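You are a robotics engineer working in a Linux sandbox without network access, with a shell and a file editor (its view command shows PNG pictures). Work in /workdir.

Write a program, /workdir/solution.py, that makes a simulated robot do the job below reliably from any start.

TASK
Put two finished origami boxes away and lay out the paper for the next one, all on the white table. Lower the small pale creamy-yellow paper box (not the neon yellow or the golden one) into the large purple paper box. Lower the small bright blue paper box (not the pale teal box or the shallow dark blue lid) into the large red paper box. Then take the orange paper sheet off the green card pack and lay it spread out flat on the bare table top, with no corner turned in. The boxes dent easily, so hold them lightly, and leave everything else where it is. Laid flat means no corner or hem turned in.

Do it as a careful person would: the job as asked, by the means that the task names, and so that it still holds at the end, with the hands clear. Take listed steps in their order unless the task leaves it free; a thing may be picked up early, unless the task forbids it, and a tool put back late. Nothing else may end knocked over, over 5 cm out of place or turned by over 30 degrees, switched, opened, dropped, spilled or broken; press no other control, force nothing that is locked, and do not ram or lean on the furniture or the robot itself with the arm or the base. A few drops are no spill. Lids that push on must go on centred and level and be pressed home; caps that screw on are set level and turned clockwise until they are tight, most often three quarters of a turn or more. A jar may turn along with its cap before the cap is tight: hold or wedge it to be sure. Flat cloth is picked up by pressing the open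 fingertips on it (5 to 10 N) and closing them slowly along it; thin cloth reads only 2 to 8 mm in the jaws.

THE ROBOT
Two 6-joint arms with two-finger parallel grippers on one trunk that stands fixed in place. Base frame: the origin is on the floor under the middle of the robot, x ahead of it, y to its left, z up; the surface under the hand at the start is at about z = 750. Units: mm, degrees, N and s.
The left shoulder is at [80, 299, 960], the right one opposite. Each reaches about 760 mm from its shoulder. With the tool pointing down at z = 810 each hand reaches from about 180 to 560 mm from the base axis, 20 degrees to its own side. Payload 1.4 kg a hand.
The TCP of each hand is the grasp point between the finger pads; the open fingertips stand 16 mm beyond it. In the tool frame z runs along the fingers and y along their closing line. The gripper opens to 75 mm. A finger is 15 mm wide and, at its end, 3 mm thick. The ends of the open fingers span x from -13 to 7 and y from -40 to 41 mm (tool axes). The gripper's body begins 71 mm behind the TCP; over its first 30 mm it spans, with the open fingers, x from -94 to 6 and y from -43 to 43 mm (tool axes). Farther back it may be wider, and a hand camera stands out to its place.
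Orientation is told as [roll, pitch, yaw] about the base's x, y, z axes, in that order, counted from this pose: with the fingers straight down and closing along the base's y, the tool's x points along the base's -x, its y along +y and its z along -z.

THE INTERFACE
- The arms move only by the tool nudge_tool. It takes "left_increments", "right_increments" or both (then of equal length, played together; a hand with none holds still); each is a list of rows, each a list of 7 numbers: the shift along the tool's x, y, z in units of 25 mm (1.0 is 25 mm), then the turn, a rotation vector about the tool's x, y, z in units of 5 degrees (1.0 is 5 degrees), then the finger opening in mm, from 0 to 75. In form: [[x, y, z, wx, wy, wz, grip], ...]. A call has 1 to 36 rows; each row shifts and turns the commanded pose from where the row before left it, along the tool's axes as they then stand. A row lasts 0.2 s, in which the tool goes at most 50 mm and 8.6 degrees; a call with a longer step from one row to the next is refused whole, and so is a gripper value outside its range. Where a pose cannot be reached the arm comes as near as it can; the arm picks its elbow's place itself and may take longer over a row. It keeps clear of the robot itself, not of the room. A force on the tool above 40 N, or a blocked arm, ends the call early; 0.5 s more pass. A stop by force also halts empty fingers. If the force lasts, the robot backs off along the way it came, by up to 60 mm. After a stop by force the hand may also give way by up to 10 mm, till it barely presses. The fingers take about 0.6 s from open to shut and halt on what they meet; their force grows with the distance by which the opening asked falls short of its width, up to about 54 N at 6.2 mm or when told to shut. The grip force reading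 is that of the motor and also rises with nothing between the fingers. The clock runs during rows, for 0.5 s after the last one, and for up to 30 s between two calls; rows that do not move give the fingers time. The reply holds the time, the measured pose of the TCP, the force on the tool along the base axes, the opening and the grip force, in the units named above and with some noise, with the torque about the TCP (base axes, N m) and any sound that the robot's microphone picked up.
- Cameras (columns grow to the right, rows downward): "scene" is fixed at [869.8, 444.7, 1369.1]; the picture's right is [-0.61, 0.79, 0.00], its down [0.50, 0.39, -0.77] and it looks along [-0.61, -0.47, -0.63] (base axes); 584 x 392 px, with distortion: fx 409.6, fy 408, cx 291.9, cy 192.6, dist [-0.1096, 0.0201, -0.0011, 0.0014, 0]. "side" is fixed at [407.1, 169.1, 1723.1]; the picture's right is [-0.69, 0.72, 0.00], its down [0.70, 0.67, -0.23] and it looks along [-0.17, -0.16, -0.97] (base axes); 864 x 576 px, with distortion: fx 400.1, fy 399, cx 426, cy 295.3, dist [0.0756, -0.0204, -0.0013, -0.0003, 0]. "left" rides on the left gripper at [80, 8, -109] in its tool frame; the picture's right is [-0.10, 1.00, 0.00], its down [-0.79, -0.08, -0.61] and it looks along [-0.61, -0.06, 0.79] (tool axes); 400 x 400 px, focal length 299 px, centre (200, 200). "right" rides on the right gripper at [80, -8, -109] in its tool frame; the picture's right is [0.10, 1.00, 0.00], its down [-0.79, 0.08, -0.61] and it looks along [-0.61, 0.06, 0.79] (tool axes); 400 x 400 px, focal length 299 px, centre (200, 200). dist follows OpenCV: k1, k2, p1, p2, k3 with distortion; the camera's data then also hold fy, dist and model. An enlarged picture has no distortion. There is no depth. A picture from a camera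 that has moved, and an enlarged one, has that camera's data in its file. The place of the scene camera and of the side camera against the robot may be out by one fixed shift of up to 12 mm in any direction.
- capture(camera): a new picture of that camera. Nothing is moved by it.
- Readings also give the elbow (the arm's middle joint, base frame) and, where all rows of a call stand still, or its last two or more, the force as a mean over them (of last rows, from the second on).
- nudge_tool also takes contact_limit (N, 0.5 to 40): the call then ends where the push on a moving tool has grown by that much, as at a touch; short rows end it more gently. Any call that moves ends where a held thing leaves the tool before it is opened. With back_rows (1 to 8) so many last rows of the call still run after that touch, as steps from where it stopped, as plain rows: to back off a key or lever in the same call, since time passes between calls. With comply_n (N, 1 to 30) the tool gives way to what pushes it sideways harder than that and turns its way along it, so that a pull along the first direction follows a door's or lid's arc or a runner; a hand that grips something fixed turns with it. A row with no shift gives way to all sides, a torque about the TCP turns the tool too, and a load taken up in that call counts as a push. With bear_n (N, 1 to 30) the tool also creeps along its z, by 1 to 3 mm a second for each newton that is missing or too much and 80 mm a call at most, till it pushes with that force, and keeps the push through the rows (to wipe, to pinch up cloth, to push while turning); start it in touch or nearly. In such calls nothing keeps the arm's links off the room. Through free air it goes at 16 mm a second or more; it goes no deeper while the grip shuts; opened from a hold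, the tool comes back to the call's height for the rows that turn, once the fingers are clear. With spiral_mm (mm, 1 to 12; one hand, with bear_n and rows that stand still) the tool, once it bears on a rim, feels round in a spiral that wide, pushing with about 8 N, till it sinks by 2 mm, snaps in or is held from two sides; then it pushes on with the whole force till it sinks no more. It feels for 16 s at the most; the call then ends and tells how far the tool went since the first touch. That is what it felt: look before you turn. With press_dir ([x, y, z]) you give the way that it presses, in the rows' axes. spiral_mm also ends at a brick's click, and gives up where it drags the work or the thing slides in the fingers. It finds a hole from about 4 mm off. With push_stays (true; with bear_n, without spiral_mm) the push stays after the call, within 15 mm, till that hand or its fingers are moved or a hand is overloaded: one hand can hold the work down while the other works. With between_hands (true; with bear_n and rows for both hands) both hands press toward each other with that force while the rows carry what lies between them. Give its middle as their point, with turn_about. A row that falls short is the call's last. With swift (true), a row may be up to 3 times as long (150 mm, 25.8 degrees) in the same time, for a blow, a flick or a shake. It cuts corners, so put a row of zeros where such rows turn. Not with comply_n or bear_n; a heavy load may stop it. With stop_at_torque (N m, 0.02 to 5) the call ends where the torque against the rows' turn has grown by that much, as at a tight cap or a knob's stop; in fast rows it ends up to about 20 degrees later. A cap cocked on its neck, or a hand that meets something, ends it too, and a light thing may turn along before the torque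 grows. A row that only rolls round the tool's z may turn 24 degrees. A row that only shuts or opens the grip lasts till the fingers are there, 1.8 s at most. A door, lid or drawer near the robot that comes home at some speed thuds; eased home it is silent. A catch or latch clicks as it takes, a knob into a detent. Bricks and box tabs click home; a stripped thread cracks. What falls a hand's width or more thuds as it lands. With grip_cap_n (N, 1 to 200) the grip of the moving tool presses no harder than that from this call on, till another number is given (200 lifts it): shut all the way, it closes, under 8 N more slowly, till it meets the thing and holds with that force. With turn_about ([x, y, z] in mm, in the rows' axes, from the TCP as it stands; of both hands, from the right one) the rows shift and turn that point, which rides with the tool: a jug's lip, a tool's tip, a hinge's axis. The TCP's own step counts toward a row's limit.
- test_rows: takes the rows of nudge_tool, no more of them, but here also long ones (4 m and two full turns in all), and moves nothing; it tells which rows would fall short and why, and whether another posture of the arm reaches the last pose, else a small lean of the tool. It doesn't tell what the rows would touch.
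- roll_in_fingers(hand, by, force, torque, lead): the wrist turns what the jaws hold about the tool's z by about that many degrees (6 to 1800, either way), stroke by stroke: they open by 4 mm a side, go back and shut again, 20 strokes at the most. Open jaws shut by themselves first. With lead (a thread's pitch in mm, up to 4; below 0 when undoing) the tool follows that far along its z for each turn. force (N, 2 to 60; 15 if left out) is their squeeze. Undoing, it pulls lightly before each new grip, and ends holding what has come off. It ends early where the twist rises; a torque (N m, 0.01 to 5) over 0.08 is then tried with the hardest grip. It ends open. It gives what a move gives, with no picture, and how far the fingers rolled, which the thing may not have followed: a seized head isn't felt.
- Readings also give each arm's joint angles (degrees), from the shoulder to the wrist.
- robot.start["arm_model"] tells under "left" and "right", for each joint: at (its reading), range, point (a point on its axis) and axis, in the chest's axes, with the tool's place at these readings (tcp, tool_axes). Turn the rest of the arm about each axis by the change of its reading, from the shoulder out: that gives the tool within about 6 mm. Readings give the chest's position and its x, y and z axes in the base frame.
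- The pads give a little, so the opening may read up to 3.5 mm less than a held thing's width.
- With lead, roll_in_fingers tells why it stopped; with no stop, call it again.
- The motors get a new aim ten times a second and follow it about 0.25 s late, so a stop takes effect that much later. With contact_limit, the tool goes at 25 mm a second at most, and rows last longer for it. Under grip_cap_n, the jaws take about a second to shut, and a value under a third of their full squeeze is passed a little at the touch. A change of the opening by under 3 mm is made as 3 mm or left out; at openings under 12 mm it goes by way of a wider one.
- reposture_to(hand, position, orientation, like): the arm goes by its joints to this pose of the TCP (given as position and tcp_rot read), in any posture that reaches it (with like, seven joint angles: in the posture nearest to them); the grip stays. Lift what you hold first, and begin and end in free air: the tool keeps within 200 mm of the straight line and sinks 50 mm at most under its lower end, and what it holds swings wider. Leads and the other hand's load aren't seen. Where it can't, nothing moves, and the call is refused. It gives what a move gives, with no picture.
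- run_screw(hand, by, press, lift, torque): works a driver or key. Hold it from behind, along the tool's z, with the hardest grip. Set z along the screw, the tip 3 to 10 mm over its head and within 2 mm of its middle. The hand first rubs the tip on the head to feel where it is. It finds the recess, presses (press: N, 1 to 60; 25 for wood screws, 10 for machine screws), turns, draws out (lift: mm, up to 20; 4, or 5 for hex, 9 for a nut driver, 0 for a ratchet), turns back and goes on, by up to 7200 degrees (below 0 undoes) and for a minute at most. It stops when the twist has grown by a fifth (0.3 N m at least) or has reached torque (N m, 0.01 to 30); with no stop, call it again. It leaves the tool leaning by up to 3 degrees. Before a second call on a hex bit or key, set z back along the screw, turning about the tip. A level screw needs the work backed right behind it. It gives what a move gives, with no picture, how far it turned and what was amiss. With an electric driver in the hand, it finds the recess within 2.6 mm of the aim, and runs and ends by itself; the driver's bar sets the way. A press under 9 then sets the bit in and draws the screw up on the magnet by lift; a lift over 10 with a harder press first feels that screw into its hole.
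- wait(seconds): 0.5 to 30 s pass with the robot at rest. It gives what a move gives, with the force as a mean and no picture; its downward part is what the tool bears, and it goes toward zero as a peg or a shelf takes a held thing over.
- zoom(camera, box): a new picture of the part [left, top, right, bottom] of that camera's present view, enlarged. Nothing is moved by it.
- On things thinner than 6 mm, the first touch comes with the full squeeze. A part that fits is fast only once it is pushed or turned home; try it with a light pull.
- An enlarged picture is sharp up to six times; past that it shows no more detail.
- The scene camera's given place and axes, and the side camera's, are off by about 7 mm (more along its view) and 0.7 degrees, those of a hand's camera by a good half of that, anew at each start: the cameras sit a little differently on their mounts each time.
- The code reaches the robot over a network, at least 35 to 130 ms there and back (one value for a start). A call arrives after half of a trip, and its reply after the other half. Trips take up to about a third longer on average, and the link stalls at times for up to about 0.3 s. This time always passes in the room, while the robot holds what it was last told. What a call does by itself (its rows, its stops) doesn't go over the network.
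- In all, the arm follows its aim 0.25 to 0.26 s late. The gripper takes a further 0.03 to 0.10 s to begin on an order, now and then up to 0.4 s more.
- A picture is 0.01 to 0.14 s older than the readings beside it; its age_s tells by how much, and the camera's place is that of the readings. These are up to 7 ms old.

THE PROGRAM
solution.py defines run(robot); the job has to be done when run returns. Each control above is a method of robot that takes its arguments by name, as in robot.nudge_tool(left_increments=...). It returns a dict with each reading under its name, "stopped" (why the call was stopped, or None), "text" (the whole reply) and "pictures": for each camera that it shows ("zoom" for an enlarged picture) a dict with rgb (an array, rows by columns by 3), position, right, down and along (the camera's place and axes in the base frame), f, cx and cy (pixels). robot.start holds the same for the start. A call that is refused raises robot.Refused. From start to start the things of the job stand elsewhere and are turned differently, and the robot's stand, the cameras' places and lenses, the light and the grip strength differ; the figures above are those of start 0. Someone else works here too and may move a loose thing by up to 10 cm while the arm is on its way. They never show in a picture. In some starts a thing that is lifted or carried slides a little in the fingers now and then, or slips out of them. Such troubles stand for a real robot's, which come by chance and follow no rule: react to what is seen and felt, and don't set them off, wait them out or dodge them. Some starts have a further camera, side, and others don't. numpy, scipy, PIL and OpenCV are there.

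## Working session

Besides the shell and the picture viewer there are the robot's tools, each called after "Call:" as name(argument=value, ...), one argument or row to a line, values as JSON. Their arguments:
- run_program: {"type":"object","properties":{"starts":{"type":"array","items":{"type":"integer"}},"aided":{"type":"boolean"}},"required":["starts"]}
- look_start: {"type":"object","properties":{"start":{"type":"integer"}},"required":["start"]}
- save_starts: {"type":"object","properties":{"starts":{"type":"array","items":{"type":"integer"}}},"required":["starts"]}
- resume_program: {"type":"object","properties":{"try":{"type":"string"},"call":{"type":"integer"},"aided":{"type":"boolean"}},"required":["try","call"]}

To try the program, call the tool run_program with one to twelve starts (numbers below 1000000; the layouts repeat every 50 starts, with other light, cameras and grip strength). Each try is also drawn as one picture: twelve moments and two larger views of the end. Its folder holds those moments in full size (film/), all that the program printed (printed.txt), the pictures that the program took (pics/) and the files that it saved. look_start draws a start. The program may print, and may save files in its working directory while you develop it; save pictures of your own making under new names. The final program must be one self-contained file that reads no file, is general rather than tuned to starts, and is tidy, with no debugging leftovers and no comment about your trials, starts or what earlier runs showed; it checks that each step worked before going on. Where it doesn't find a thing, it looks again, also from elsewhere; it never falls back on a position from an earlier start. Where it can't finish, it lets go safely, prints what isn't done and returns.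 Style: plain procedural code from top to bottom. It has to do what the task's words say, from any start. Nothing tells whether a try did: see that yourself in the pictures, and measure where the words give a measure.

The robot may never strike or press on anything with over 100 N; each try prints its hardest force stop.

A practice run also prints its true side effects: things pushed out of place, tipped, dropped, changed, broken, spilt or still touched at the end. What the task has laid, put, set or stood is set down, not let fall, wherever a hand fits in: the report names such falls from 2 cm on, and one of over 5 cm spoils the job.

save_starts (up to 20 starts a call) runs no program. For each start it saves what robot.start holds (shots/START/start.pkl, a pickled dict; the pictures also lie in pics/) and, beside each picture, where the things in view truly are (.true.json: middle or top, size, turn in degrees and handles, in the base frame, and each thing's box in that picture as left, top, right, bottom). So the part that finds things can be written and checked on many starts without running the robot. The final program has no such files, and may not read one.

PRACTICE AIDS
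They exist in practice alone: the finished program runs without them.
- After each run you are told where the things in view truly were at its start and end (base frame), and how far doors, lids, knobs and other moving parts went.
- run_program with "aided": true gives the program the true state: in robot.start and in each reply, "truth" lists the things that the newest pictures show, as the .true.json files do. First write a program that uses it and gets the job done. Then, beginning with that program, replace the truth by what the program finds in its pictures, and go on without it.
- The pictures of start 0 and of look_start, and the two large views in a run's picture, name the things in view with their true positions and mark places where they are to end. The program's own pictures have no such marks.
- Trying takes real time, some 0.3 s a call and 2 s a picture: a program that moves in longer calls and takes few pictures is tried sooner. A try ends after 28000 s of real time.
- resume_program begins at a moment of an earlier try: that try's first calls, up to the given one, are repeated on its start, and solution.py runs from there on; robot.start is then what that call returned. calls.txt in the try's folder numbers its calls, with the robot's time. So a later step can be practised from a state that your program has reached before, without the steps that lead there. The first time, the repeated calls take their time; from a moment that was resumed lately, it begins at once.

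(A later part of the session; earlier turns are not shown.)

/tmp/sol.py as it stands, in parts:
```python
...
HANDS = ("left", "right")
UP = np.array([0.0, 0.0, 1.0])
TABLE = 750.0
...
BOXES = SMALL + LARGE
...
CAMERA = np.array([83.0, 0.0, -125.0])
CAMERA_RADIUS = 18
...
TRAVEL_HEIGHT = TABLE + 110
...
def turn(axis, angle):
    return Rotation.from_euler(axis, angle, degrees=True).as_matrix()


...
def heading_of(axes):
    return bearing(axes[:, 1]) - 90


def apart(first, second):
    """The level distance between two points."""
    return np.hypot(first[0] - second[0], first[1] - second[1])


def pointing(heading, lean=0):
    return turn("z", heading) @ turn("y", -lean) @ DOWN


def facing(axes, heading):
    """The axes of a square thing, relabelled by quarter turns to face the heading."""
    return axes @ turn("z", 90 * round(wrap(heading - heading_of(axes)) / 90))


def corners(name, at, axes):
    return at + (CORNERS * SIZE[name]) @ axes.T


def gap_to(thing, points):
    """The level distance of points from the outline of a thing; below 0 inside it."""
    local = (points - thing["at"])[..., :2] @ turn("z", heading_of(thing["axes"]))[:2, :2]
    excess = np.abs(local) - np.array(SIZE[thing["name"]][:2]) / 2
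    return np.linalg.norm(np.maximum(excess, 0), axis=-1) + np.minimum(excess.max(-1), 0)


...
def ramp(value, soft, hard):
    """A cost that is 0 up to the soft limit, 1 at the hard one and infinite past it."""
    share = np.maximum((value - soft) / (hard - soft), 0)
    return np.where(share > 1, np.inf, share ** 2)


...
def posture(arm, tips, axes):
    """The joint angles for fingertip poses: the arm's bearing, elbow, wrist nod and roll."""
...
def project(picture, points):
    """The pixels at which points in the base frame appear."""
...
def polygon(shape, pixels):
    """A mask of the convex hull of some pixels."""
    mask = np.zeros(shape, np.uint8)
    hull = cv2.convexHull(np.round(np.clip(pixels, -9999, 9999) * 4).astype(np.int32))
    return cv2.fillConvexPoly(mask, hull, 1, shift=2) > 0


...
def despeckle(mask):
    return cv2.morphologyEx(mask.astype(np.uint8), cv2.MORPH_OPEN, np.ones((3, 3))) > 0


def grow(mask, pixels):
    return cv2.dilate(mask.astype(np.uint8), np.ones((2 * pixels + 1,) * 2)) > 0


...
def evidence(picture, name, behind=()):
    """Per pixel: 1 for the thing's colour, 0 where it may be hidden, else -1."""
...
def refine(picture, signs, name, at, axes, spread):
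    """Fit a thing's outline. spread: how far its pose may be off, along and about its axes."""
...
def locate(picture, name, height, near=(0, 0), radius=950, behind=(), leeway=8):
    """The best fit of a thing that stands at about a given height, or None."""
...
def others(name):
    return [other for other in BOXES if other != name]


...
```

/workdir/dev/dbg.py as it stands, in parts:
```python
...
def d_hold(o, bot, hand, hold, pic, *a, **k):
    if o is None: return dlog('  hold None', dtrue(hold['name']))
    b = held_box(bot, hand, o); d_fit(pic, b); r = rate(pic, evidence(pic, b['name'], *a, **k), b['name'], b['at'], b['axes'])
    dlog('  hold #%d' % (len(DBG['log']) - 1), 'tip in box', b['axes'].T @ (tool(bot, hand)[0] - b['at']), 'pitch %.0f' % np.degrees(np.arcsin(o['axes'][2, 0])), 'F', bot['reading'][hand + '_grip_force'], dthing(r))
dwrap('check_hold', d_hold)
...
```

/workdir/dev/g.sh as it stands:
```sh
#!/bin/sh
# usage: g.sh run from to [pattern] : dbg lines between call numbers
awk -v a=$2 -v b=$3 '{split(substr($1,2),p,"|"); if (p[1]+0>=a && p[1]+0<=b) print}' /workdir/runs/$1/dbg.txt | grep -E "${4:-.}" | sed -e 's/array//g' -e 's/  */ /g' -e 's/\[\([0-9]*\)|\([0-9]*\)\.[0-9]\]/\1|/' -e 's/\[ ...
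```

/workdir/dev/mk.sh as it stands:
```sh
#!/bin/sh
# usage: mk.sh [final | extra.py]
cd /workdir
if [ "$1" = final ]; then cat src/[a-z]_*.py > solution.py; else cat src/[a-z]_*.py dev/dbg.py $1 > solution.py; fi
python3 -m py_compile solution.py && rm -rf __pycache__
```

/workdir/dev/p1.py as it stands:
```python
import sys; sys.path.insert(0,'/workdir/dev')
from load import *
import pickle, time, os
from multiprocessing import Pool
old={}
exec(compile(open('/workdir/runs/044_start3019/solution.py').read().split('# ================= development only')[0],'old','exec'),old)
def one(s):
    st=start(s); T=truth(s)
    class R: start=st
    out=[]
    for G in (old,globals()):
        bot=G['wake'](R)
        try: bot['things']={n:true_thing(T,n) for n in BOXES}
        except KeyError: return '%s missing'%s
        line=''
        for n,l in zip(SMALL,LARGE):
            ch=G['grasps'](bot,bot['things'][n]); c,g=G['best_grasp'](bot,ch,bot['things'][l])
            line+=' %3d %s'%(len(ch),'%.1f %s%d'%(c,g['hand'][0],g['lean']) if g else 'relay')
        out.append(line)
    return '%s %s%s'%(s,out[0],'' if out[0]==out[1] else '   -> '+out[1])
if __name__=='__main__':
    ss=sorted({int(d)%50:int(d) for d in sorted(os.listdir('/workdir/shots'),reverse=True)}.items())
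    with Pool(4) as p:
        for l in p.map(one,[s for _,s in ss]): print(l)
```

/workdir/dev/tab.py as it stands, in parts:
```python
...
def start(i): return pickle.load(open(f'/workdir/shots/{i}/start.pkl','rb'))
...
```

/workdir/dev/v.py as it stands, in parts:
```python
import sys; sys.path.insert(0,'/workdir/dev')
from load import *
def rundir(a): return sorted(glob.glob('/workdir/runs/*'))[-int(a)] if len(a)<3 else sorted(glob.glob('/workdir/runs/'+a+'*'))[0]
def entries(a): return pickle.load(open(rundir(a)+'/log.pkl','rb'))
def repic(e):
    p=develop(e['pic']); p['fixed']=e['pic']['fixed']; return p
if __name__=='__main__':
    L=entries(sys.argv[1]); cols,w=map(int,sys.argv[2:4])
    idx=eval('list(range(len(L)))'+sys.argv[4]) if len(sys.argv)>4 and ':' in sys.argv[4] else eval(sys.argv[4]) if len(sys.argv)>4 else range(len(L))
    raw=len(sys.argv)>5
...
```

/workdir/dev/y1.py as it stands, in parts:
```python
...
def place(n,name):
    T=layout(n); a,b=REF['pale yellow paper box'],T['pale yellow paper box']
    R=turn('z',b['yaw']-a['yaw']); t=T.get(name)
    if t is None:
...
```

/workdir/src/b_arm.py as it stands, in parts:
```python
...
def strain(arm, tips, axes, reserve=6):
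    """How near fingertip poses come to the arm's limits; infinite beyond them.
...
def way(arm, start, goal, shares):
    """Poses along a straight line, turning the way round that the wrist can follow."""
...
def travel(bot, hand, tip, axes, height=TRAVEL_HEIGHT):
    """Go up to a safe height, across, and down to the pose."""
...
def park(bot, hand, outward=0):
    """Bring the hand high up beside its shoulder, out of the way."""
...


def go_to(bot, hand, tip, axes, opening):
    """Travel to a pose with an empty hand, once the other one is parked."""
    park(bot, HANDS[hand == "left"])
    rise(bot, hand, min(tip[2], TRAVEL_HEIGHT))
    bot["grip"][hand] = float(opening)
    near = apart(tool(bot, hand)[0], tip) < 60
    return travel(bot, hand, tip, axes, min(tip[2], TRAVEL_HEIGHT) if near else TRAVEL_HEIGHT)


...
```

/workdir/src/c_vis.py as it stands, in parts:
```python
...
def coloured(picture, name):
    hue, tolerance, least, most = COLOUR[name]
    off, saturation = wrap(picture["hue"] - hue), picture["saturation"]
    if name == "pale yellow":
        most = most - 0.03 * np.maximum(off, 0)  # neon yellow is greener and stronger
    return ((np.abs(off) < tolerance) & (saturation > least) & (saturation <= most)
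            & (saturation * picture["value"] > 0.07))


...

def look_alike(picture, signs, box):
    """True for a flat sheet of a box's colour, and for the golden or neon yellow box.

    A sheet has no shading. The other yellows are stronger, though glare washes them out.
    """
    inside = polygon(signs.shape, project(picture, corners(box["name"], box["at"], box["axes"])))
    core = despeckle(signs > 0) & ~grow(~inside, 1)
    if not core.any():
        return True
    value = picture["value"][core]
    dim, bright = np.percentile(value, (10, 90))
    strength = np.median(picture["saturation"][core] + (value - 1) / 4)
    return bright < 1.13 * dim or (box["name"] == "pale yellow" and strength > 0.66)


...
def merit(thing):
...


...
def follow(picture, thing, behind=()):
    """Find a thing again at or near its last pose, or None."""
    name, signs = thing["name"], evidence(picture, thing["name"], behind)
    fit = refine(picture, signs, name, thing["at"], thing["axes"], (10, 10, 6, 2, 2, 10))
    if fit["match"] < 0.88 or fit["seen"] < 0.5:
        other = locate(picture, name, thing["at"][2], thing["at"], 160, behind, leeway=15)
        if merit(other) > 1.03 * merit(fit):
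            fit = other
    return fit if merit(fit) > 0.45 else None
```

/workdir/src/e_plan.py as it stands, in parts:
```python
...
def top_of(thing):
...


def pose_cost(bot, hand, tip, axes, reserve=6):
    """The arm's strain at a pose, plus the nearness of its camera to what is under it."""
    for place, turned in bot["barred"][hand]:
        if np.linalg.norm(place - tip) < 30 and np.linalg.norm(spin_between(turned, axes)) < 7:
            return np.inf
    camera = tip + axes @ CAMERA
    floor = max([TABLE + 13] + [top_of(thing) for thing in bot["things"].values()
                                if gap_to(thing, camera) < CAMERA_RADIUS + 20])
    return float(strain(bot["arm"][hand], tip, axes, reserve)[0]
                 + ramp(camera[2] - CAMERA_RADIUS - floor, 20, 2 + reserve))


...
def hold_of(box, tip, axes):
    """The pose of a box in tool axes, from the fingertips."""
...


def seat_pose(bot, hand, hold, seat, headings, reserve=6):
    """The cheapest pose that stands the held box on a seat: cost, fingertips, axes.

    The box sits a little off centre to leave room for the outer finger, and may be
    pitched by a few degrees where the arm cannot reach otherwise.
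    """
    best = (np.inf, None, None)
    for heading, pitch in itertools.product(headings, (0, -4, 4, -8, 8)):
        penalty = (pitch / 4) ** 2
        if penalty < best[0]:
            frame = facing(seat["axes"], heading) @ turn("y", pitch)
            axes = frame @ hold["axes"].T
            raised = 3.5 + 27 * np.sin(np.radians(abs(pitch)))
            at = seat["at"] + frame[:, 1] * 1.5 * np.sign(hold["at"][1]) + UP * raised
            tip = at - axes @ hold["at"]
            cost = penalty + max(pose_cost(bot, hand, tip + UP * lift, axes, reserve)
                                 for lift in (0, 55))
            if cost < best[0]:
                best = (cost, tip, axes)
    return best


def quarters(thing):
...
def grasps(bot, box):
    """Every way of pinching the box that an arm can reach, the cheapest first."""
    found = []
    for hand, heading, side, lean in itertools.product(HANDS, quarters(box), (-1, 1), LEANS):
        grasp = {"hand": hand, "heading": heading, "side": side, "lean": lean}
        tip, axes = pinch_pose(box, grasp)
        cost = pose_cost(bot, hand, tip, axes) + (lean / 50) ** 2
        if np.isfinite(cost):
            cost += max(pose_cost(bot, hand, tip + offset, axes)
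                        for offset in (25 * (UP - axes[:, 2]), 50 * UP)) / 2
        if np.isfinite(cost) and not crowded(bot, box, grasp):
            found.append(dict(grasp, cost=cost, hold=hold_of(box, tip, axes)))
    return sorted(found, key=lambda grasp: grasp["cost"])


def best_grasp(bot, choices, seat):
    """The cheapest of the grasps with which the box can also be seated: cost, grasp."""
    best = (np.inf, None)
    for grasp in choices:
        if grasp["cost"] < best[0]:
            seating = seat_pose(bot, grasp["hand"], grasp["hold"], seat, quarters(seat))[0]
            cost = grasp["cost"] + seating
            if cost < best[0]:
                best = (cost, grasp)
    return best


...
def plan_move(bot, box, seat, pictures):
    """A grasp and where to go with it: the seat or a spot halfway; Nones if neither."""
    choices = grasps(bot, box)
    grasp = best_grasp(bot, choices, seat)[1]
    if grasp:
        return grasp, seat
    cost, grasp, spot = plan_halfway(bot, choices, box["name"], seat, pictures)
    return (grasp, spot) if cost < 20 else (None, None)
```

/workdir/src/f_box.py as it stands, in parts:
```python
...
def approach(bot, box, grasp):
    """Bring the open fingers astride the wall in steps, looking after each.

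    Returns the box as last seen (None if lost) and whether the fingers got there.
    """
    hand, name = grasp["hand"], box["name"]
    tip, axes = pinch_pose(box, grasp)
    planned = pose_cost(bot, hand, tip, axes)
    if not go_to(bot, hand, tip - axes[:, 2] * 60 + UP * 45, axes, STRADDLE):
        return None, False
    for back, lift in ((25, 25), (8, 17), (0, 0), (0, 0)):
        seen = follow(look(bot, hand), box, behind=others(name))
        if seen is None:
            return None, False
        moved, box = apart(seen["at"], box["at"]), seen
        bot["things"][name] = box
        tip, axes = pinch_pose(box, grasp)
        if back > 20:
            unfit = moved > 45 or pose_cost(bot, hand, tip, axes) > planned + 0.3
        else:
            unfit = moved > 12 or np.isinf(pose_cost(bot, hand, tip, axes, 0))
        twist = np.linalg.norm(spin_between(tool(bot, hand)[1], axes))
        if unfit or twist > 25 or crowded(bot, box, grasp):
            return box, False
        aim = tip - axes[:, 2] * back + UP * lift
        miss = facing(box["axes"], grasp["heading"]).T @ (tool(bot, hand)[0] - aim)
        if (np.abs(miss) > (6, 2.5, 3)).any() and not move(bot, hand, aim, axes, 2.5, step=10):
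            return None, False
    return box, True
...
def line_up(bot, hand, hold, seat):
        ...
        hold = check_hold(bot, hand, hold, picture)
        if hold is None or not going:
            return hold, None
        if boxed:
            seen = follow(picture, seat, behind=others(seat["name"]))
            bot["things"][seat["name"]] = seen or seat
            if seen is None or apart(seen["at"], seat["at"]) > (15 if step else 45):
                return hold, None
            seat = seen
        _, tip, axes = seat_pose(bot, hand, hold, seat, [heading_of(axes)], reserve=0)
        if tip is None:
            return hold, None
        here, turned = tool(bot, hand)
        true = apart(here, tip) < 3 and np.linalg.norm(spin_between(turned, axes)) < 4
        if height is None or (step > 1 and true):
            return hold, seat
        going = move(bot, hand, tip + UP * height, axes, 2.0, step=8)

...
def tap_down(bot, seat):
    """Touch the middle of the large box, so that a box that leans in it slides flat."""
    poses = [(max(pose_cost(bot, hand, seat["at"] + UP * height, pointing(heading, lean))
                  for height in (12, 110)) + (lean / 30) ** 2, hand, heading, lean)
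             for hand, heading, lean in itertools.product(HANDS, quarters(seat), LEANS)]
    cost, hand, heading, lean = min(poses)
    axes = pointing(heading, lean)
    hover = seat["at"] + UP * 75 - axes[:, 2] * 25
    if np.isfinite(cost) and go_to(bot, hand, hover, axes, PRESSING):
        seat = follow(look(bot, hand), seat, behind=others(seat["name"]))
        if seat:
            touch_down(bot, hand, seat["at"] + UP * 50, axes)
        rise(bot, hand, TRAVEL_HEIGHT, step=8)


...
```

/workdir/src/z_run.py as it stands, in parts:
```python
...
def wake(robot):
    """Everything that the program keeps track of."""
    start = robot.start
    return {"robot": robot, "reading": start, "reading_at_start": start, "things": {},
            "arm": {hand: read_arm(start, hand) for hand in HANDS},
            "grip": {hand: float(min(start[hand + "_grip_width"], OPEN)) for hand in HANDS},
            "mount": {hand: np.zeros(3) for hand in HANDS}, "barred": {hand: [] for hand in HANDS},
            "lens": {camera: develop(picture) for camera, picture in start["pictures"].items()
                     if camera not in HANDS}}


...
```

```bash
cd /workdir && sh dev/g.sh 045_start4019 424 500 "PLAN|APPROACH|LIFT|LOWER|find|REACH|follow|hold|move" 135 | grep -v "1040" | sed -e 's/tip in box/t/' | head -60
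```

```text
424| follow #133 purple [625. 18.6 761.] yaw 22 up [0.1 -0.2] m 0.98 s 0.99 
424| follow #133 purple [623. 14.3 764.] yaw 20 up [-0.5 0.4] m 0.99 s 1.00 
424| find py [321.3 -185.8 762.8] yaw -3 up [0.2 -0.1] m 0.88 s 0.96 
424| PLAN py left h -93 side -1 lean 44 cost 0.77 ('purple', ([625.4, 18.4, 760.8]))
425| move l [297. -150.1 862.] err [0.5 1.6 4.3] [-0.4 -0.1 -0.6] 
426| follow #134 py [322.6 -167.8 734.7] yaw -3 up [1.9 -0.7] m 0.97 s 0.27 
426| APPROACH True False
426| PLAN py left h -93 side -1 lean 36 cost 0.55 ('purple', ([625.4, 18.4, 760.8]))
427| move l [299.9 -136.9 840.] err [-1.4 -0.3 1.1] [0.2 -0.7 0.4] 
428| follow #135 py [323.6 -171. 734.8] yaw -3 up [2.1 -2.9] m 0.97 s 1.00 
429| move l [299.1 -161.1 791.7] err [-0. 1.5 -0.2] [0.5 0.7 0.2] 
430| follow #136 py [326.2 -173.7 736.8] yaw -3 up [2.5 -3.1] m 0.97 s 0.99 
433| move l [300.8 -173.6 772.2] err [0.3 -2.1 0.7] [-0.2 -0.2 0.1] 
434| follow #137 py [328.3 -173.7 738.3] yaw -3 up [2.7 -3.3] m 0.97 s 0.98 
436| move l [302.3 -178.3 750.3] err [1. -0.7 -0.7] [-0.1 0.1 0.1] 
437| follow #138 py [329.8 -174.4 739.] yaw -4 up [2.9 -3.1] m 0.96 s 0.93 
437| APPROACH True True
442| move l [303.6 -180.8 827.4] err [0.1 0.1 0.8] [0.1 0.1 -0.] 
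443| hold #139 t [7.2 -24.3 9.8] pitch 39 F 4.3 py [328.1 -174.1 818.6] yaw -2 up [0.5 -3.] m 0.95 s 0.92 
443| LIFT ok
444| move l [303.7 -180.7 836.4] err [0. 0.4 0.4] [0. 0. 0.] 
446| move l [595.9 36.5 842.4] err [0.3 -1.9 3.6] [0.2 -0.5 -0.] 
447| hold #140 t [8.2 -25.1 9.7] pitch 40 F 4.0 py [616.6 51. 835.8] yaw 22 up [-1.8 3.6] m 0.97 s 0.93 
447| follow #140 purple [621.2 23.7 740.1] yaw 20 up [2.7 -0.3] m 0.98 s 0.62 
449| move l [601.9 9.3 809.] err [1.1 -0.1 0.1] [-0.2 -0.4 0.2] 
450| hold #141 t [7.8 -24.8 10.] pitch 40 F 3.8 py [623.6 23.8 797.4] yaw 20 up [-0.6 7.3] m 0.97 s 0.92 
450| follow #141 purple [624.2 18.7 741.5] yaw 19 up [3.6 0.6] m 0.99 s 0.77 
452| move l [605.1 5.1 804.1] err [0.7 -1. -0.6] [-0.1 -0.1 0.] 
453| hold #142 t [9. -24.1 11.2] pitch 40 F 4.3 py [625.2 19.1 789.8] yaw 20 up [0.9 7.7] m 0.97 s 0.92 
453| follow #142 purple [630.1 17.6 742.8] yaw 19 up [4.4 0.8] m 0.99 s 0.81 
453| LOWER False held
453| LOWER False held
457| move l [587.3 14.2 838.4] err [-3.2 -1. 0.] [0.6 0.2 -0.2] 
458| move l [595. 39.5 844.4] err [-0.3 -1.3 3.4] [0.4 -0.6 -0.2] 
459| hold #145 t [8.2 -24.8 10.] pitch 40 F 4.1 py [615.4 53.4 836.5] yaw 21 up [-2.6 8.2] m 0.97 s 0.92 
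459| follow #145 purple [621.2 24. 740.1] yaw 20 up [3.1 -0.4] m 0.98 s 0.53 
463| move l [602.2 9.5 809.4] err [0.2 -0.3 2.8] [-0.1 0.1 -0.1] 
464| hold #146 t [7.4 -24.9 9.9] pitch 39 F 4.4 py [623.1 23.6 800.4] yaw 21 up [0.1 7.2] m 0.97 s 0.92 
464| follow #146 purple [624.9 18.8 741.1] yaw 20 up [3.8 0.3] m 0.99 s 0.74 
464| LOWER False held
464| LOWER False held
466| move l [596.5 12.4 823.4] err [-2.2 0.1 -0.5] [0.3 0. 0.1] 
467| move l [390.3 -169. 829.4] err [2. 1.1 5.4] [-0.3 -0.6 1.] 
468| hold #147 t [9.3 -25. 10.2] pitch 43 F 4.0 py [409.3 -147.1 825.4] yaw 29 up [1. -3.3] m 0.97 s 0.93 
471| move l [404.3 -199.8 813.7] err [-0.1 -1.6 0.4] [0.1 -0.2 0.] 
472| hold #148 t [9.7 -24.9 9.9] pitch 44 F 4.2 py [420.9 -180.6 804.1] yaw 30 up [0.2 0.] m 0.96 s 0.93 
476| move l [404.6 -200.1 806.4] err [-1.1 1.9 -3.5] [-0.1 0.3 -0.2] 
477| hold #149 t [9.7 -25.1 10.] pitch 44 F 4.3 py [420.4 -177.1 792.9] yaw 30 up [0.2 -0.3] m 0.96 s 0.93 
477| LOWER True held
481| move l [404.4 -200.2 783.5] err [-0.2 0.4 -3.1] [-0.1 0.1 -0.1] 
482| hold #150 t [9.6 -24.8 10.] pitch 44 F 4.5 py [420.8 -179. 770.3] yaw 30 up [-0. -0.1] m 0.97 s 0.94 
484| move l [404.6 -200. 763.5] err [-0.2 0.5 -0.8] [0.1 0.2 -0.1] 
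487| move l [404.1 -199.6 812.5] err [0.1 -0.6 0.6] [0.2 -0. 0.] 
489| move l [404.6 -200.6 860.] err [-1.2 1.4 -1.5] [-0. -0.1 0.] 
495| follow #154 purple [625. 18.6 761.] yaw 22 up [0. -0.2] m 0.98 s 0.99 
495| follow #154 purple [623. 14.3 764.] yaw 20 up [-0.4 0.4] m 0.99 s 1.00 
495| find py [410.4 -188. 762.6] yaw 31 up [0.1 -0.] m 0.88 s 0.94 
495| PLAN py left h -59 side -1 lean 44 cost 0.77 ('purple', ([625.5, 18.4, 760.9]))
497| move l [370.4 -171.7 861.8] err [0.1 -1.3 1.1] [0.2 -0.4 0.] 
498| follow #155 py [411.4 -170. 733.6] yaw 30 up [0.7 -0.4] m 0.97 s 0.27 
```

```bash
cd /workdir && python3 dev/v.py 045_start4019 3 400 "[7,8,11,21,141,142]"; python3 - <<'E'
import sys; sys.path.insert(0,'/workdir/dev')
from v import *
L=entries('045_start4019')
seat=dict(name='purple',at=np.array([625.3,18.5,760.7]),axes=turn('z',22))
for i in (7,8,11,12,27,28,31,32):
    p=repic(L[i]); signs=evidence(p,'purple',others('purple'))
    fit=refine(p,signs,'purple',seat['at'],seat['axes'],(10,10,6,2,2,10))
    print(i,'refine',fit['at'],round(fit['match'],2),round(fit['seen'],2))
    la=look_alike
    def spy(pic,signs,box):
        inside = polygon(signs.shape, project(pic, corners(box["name"], box["at"], box["axes"])))
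        core = despeckle(signs > 0) & ~grow(~inside, 1)
        d,b=np.percentile(pic['value'][core],(10,90))
        print('    cand',box['at'],round(box['match'],2),round(box['seen'],2),'ratio %.3f'%(b/d)); return la(pic,signs,box)
    import load; load.look_alike=spy
    locate.__globals__['look_alike']=spy
    o=locate(p,'purple',760.7,seat['at'],160,others('purple'),leeway=15)
    locate.__globals__['look_alike']=la
E
```

```text
7 refine [628.2   11.09 752.93] 0.6 0.75
    cand [584.38 -28.63 762.08] 0.72 0.37 ratio 1.398
8 refine [627.    10.51 749.31] 0.65 0.8
    cand [625.69   5.62 736.59] 0.97 0.98 ratio 1.448
11 refine [628.65   8.19 749.86] 0.65 0.8
    cand [582.55 -32.28 763.29] 0.64 0.37 ratio 1.435
12 refine [628.68   7.65 749.97] 0.65 0.8
    cand [582.6  -33.23 763.23] 0.64 0.37 ratio 1.439
27 refine [624.89   3.52 736.55] 0.97 0.81
    cand [585.19 -28.77 762.36] 0.72 0.34 ratio 1.442
28 refine [628.99  11.15 752.56] 0.61 0.76
    cand [583.82 -29.24 762.79] 0.7 0.36 ratio 1.424
31 refine [628.69  10.13 751.67] 0.63 0.77
    cand [583.9  -29.76 762.55] 0.7 0.38 ratio 1.425
32 refine [629.67   9.4  752.76] 0.61 0.76
    cand [585.17 -30.5  762.3 ] 0.7 0.37 ratio 1.425
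```

View /workdir/dev/c.png

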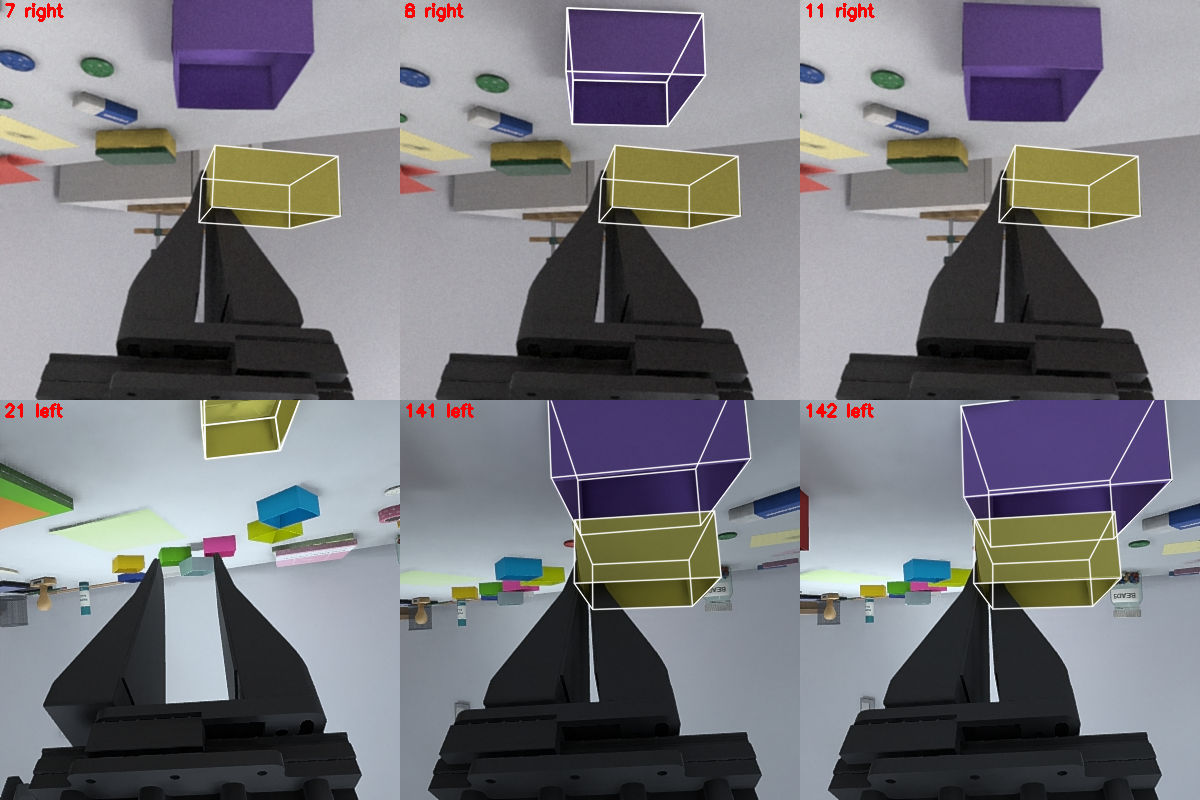

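```bash
cd /workdir && python3 - <<'E'
def sub(path, old, new, n=1):
    s=open(path).read(); assert s.count(old)==n,(path,old,s.count(old)); open(path,'w').write(s.replace(old,new))
sub('src/c_vis.py','''    """Find a thing again at or near its last pose, or None."""
    name, signs = thing["name"], evidence(picture, thing["name"], behind)
    fit = refine(picture, signs, name, thing["at"], thing["axes"], (10, 10, 6, 2, 2, 10))
    if fit["match"] < 0.88 or fit["seen"] < 0.5:
        other = locate(picture, name, thing["at"][2], thing["at"], 160, behind, leeway=15)
        if merit(other) > 1.03 * merit(fit):
            fit = other
''','''    """Find a thing again at or near its last pose, or None.

    To a hand, a box may seem well above or below the place that other cameras give it.
    """
    name, at, signs = thing["name"], thing["at"], evidence(picture, thing["name"], behind)
    fit = refine(picture, signs, name, at, thing["axes"], (10, 10, 6, 2, 2, 10))
    for shift in (0, -20, 20) if name in BOXES and not picture["fixed"] else (0,):
        if fit["match"] < 0.88 or (fit["seen"] < 0.5 and not shift):
            other = locate(picture, name, at[2] + shift, at, 160, behind, leeway=15)
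            if merit(other) > 1.03 * merit(fit):
                fit = other
''')
sub('src/b_arm.py','''    """Travel to a pose with an empty hand, once the other one is parked."""
''','''    """Travel to a pose with an empty hand, once the other one is parked.

    Where the robot's body bars the straight way, the hand goes round by its own parking place.
    """
''')
sub('src/b_arm.py','''    return travel(bot, hand, tip, axes, min(tip[2], TRAVEL_HEIGHT) if near else TRAVEL_HEIGHT)
''','''    if travel(bot, hand, tip, axes, min(tip[2], TRAVEL_HEIGHT) if near else TRAVEL_HEIGHT):
        return True
    park(bot, hand)
    return travel(bot, hand, tip, axes)
''')
sub('src/e_plan.py','''def pose_cost(bot, hand, tip, axes, reserve=6):
    """The arm's strain at a pose, plus the nearness of its camera to what is under it."""
''','''def height_over_table(point, thing):
    """Reckoned from a thing nearby, since the arm's readings are off by the same at both."""
    return (point - thing["at"]) @ thing["axes"][:, 2] + max(thing["at"][2] - TABLE, 0)


def pose_cost(bot, hand, tip, axes, beside, reserve=6):
    """The arm's strain at a pose beside a thing, plus its camera's nearness to what is under it."""
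''')
sub('src/e_plan.py','''    floor = max([TABLE + 13] + [top_of(thing) for thing in bot["things"].values()
                                if gap_to(thing, camera) < CAMERA_RADIUS + 20])
    return float(strain(bot["arm"][hand], tip, axes, reserve)[0]
                 + ramp(camera[2] - CAMERA_RADIUS - floor, 20, 2 + reserve))
''','''    floor = max([13] + [top_of(thing) - min(thing["at"][2], TABLE)
                        for thing in bot["things"].values()
                        if gap_to(thing, camera) < CAMERA_RADIUS + 20])
    clearance = height_over_table(camera, beside) - CAMERA_RADIUS - floor
    return float(strain(bot["arm"][hand], tip, axes, reserve)[0] + ramp(clearance, 20, 2 + reserve))
''')
sub('src/e_plan.py','pose_cost(bot, hand, tip + UP * lift, axes, reserve)','pose_cost(bot, hand, tip + UP * lift, axes, seat, reserve)')
sub('src/e_plan.py','pose_cost(bot, hand, tip, axes) + (lean','pose_cost(bot, hand, tip, axes, box) + (lean')
sub('src/e_plan.py','pose_cost(bot, hand, tip + offset, axes)','pose_cost(bot, hand, tip + offset, axes, box)')
sub('src/f_box.py','planned = pose_cost(bot, hand, tip, axes)','planned = pose_cost(bot, hand, tip, axes, box)')
sub('src/f_box.py','pose_cost(bot, hand, tip, axes) > planned','pose_cost(bot, hand, tip, axes, box) > planned')
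sub('src/f_box.py','pose_cost(bot, hand, tip, axes, 0)','pose_cost(bot, hand, tip, axes, box, 0)')
sub('src/f_box.py','UP * height, pointing(heading, lean))\n','UP * height, pointing(heading, lean), seat)\n')
sub('src/e_plan.py','''def best_grasp(bot, choices, seat):''','''def as_seen_by(bot, hand, seat):
    """A seat where this hand last saw it, unless it has moved; each arm errs in its own way."""
    seen = bot["sighted"][hand].get(seat["name"], seat)
    return seen if apart(seen["at"], seat["at"]) < 30 else seat


def best_grasp(bot, choices, seat):''')
sub('src/e_plan.py','''            seating = seat_pose(bot, grasp["hand"], grasp["hold"], seat, quarters(seat))[0]
            cost = grasp["cost"] + seating
''','''            goal = as_seen_by(bot, grasp["hand"], seat)
            seating = seat_pose(bot, grasp["hand"], grasp["hold"], goal, quarters(goal))[0]
            cost = grasp["cost"] + seating
''')
sub('src/e_plan.py','''        return grasp, seat
''','''        return grasp, as_seen_by(bot, grasp["hand"], seat)
''')
sub('src/f_box.py','''            seat = seen
''','''            seat = bot["sighted"][hand][seat["name"]] = seen
''')
sub('src/z_run.py','''            "mount": {hand: np.zeros(3) for hand in HANDS}, "barred": {hand: [] for hand in HANDS},
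''','''            "mount": {hand: np.zeros(3) for hand in HANDS},
            "barred": {hand: [] for hand in HANDS}, "sighted": {hand: {} for hand in HANDS},
''')
E
python3 dev/p1.py | grep -- "->" | head -30
python3 - <<'E'
import sys; sys.path.insert(0,'/workdir/dev')
from v import *
L=entries('045_start4019')
class R: start=start(19)
bot=wake(R)
seat=dict(name='purple',at=np.array([625.3,18.5,760.7]),axes=turn('z',22))
for i in (7,8,11,12,27,28,31,32,140,141,142,146):
    p=repic(L[i]); s=follow(p,seat,others('purple')); hand=L[i]['cam']
    tip,axes=L[i]['tool'][hand]; held=[f for f in L[i]['fits'] if f['name']=='pale yellow'][0]
    hold=hold_of(held,tip,axes); bot['things']={'purple':s}
    print(i,s and (s['at'],round(s['match'],2),round(s['seen'],2)), [round(seat_pose(bot,hand,hold,s,[heading_of(axes)],reserve=r)[0],2) for r in (0,6)])
E
```

```text
7 (array([624.08,   3.88, 736.45]), np.float64(0.98), np.float64(0.86)) [1.25, 1.51]
8 (array([625.69,   5.62, 736.59]), np.float64(0.97), np.float64(0.98)) [1.3, 1.6]
11 (array([626.74,   3.26, 737.09]), np.float64(0.97), np.float64(0.98)) [1.29, 1.57]
12 (array([627.13,   2.55, 736.85]), np.float64(0.97), np.float64(0.98)) [1.3, 1.59]
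27 (array([624.89,   3.52, 736.55]), np.float64(0.97), np.float64(0.81)) [1.18, 1.36]
28 (array([624.92,   4.01, 736.89]), np.float64(0.98), np.float64(0.88)) [1.21, 1.42]
31 (array([625.24,   3.67, 736.75]), np.float64(0.98), np.float64(0.94)) [1.21, 1.41]
32 (array([625.8 ,   2.47, 736.91]), np.float64(0.98), np.float64(0.9)) [1.2, 1.38]
140 (array([621.21,  23.72, 740.13]), np.float64(0.98), np.float64(0.62)) [4.71, 5.2]
141 (array([624.55,  18.67, 741.61]), np.float64(0.99), np.float64(0.76)) [5.63, 6.02]
142 (array([630.29,  17.41, 742.92]), np.float64(0.99), np.float64(0.81)) [inf, inf]
146 (array([625.24,  18.71, 741.15]), np.float64(0.99), np.float64(0.73)) [6.1, inf]
```

```bash
cd /workdir && python3 - <<'E'
import sys; sys.path.insert(0,'/workdir/dev')
from v import *
L=entries('045_start4019')
class R: start=start(19)
bot=wake(R)
seat=dict(name='purple',at=np.array([625.3,18.5,760.7]),axes=turn('z',22))
for i in (140,141,142):
    p=repic(L[i]); s=follow(p,seat,others('purple')); hand=L[i]['cam']
    tip,axes=L[i]['tool'][hand]; held=[f for f in L[i]['fits'] if f['name']=='pale yellow'][0]
    hold=hold_of(held,tip,axes); bot['things']={'purple':s}
    print(i,'heading',heading_of(axes),'now',posture(bot['arm'][hand],tip,axes).ravel(), L[i]['reading']['left_joint angles'])
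    for pitch in (0,-4,4,-8,8):
        frame=facing(s['axes'],heading_of(axes))@turn('y',pitch); ax=frame@hold['axes'].T
        t=s['at']+UP*(3.5+27*np.sin(np.radians(abs(pitch))))-ax@hold['at']
        print('   ',pitch,[posture(bot['arm'][hand],t+UP*l,ax).ravel() for l in (0,55)],height_over_table(t+ax@CAMERA,s)-31)
E
```

```text
140 heading -69.63891493776053 now [-18.79  34.7   41.62  40.78] [18.8, 60.2, 0.0, 48.2, 41.7, 56.4, -40.8]
    0 [array([-21.7 ,   0.  ,  55.4 ,  41.23]), array([-21.7 ,   0.  ,  61.39,  41.23])] 25.535029175887132
    -4 [array([-20.79,  20.25,  41.48,  40.49]), array([-20.79,  11.3 ,  52.2 ,  40.49])] 17.84464988949432
    4 [array([-22.62,   0.  ,  59.12,  41.74]), array([-22.62,   0.  ,  64.96,  41.74])] 36.72963844466037
    -8 [array([-19.88,  31.8 ,  31.7 ,  39.48]), array([-19.88,  27.5 ,  40.2 ,  39.48])] 9.93333692767338
    8 [array([-23.53,   0.  ,  62.63,  42.06]), array([-23.53,   0.  ,  68.32,  42.06])] 47.611308272077025
141 heading -71.87853737902685 now [-19.73  27.57  39.15  39.53] [19.8, 69.0, 0.0, 41.1, 39.3, 52.5, -39.5]
    0 [array([-21.49,   0.  ,  54.91,  41.94]), array([-21.49,   0.  ,  60.87,  41.94])] 25.680066732480036
    -4 [array([-20.58,  15.5 ,  43.37,  41.13]), array([-20.58,   0.  ,  57.4 ,  41.13])] 17.967514704476073
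    4 [array([-22.4 ,   0.  ,  58.67,  42.52]), array([-22.4 ,   0.  ,  64.48,  42.52])] 36.89678773359668
    -8 [array([-19.68,  28.78,  32.64,  40.03]), array([-19.68,  24.16,  41.26,  40.03])] 10.033433325322207
    8 [array([-23.32,   0.  ,  62.19,  42.89]), array([-23.32,   0.  ,  67.85,  42.89])] 47.79975786812959
142 heading -72.92289240074135 now [-19.68  17.67  44.53  39.89] [19.7, 74.7, 0.0, 31.1, 44.7, 50.8, -39.9]
    0 [array([-21.17,   0.  ,  56.39,  42.08]), array([-21.17,   0.  ,  62.2 ,  42.08])] 25.8325578036127
    -4 [array([-20.27,   0.  ,  52.79,  41.2 ]), array([-20.27,   0.  ,  58.75,  41.2 ])] 18.17908933659607
    4 [array([-22.07,   0.  ,  60.11,  42.71]), array([-22.07,   0.  ,  65.78,  42.71])] 36.98438240324427
    -8 [array([-19.38,  14.54,  41.44,  40.03]), array([-19.38,   0.  ,  54.97,  40.03])] 10.303037901171535
    8 [array([-22.98,   0.  ,  63.6 ,  43.13]), array([-22.98,   0.  ,  69.14,  43.13])] 47.82200653694851
```

```bash
cd /workdir && sh dev/mk.sh
```

```text
(no output)
```

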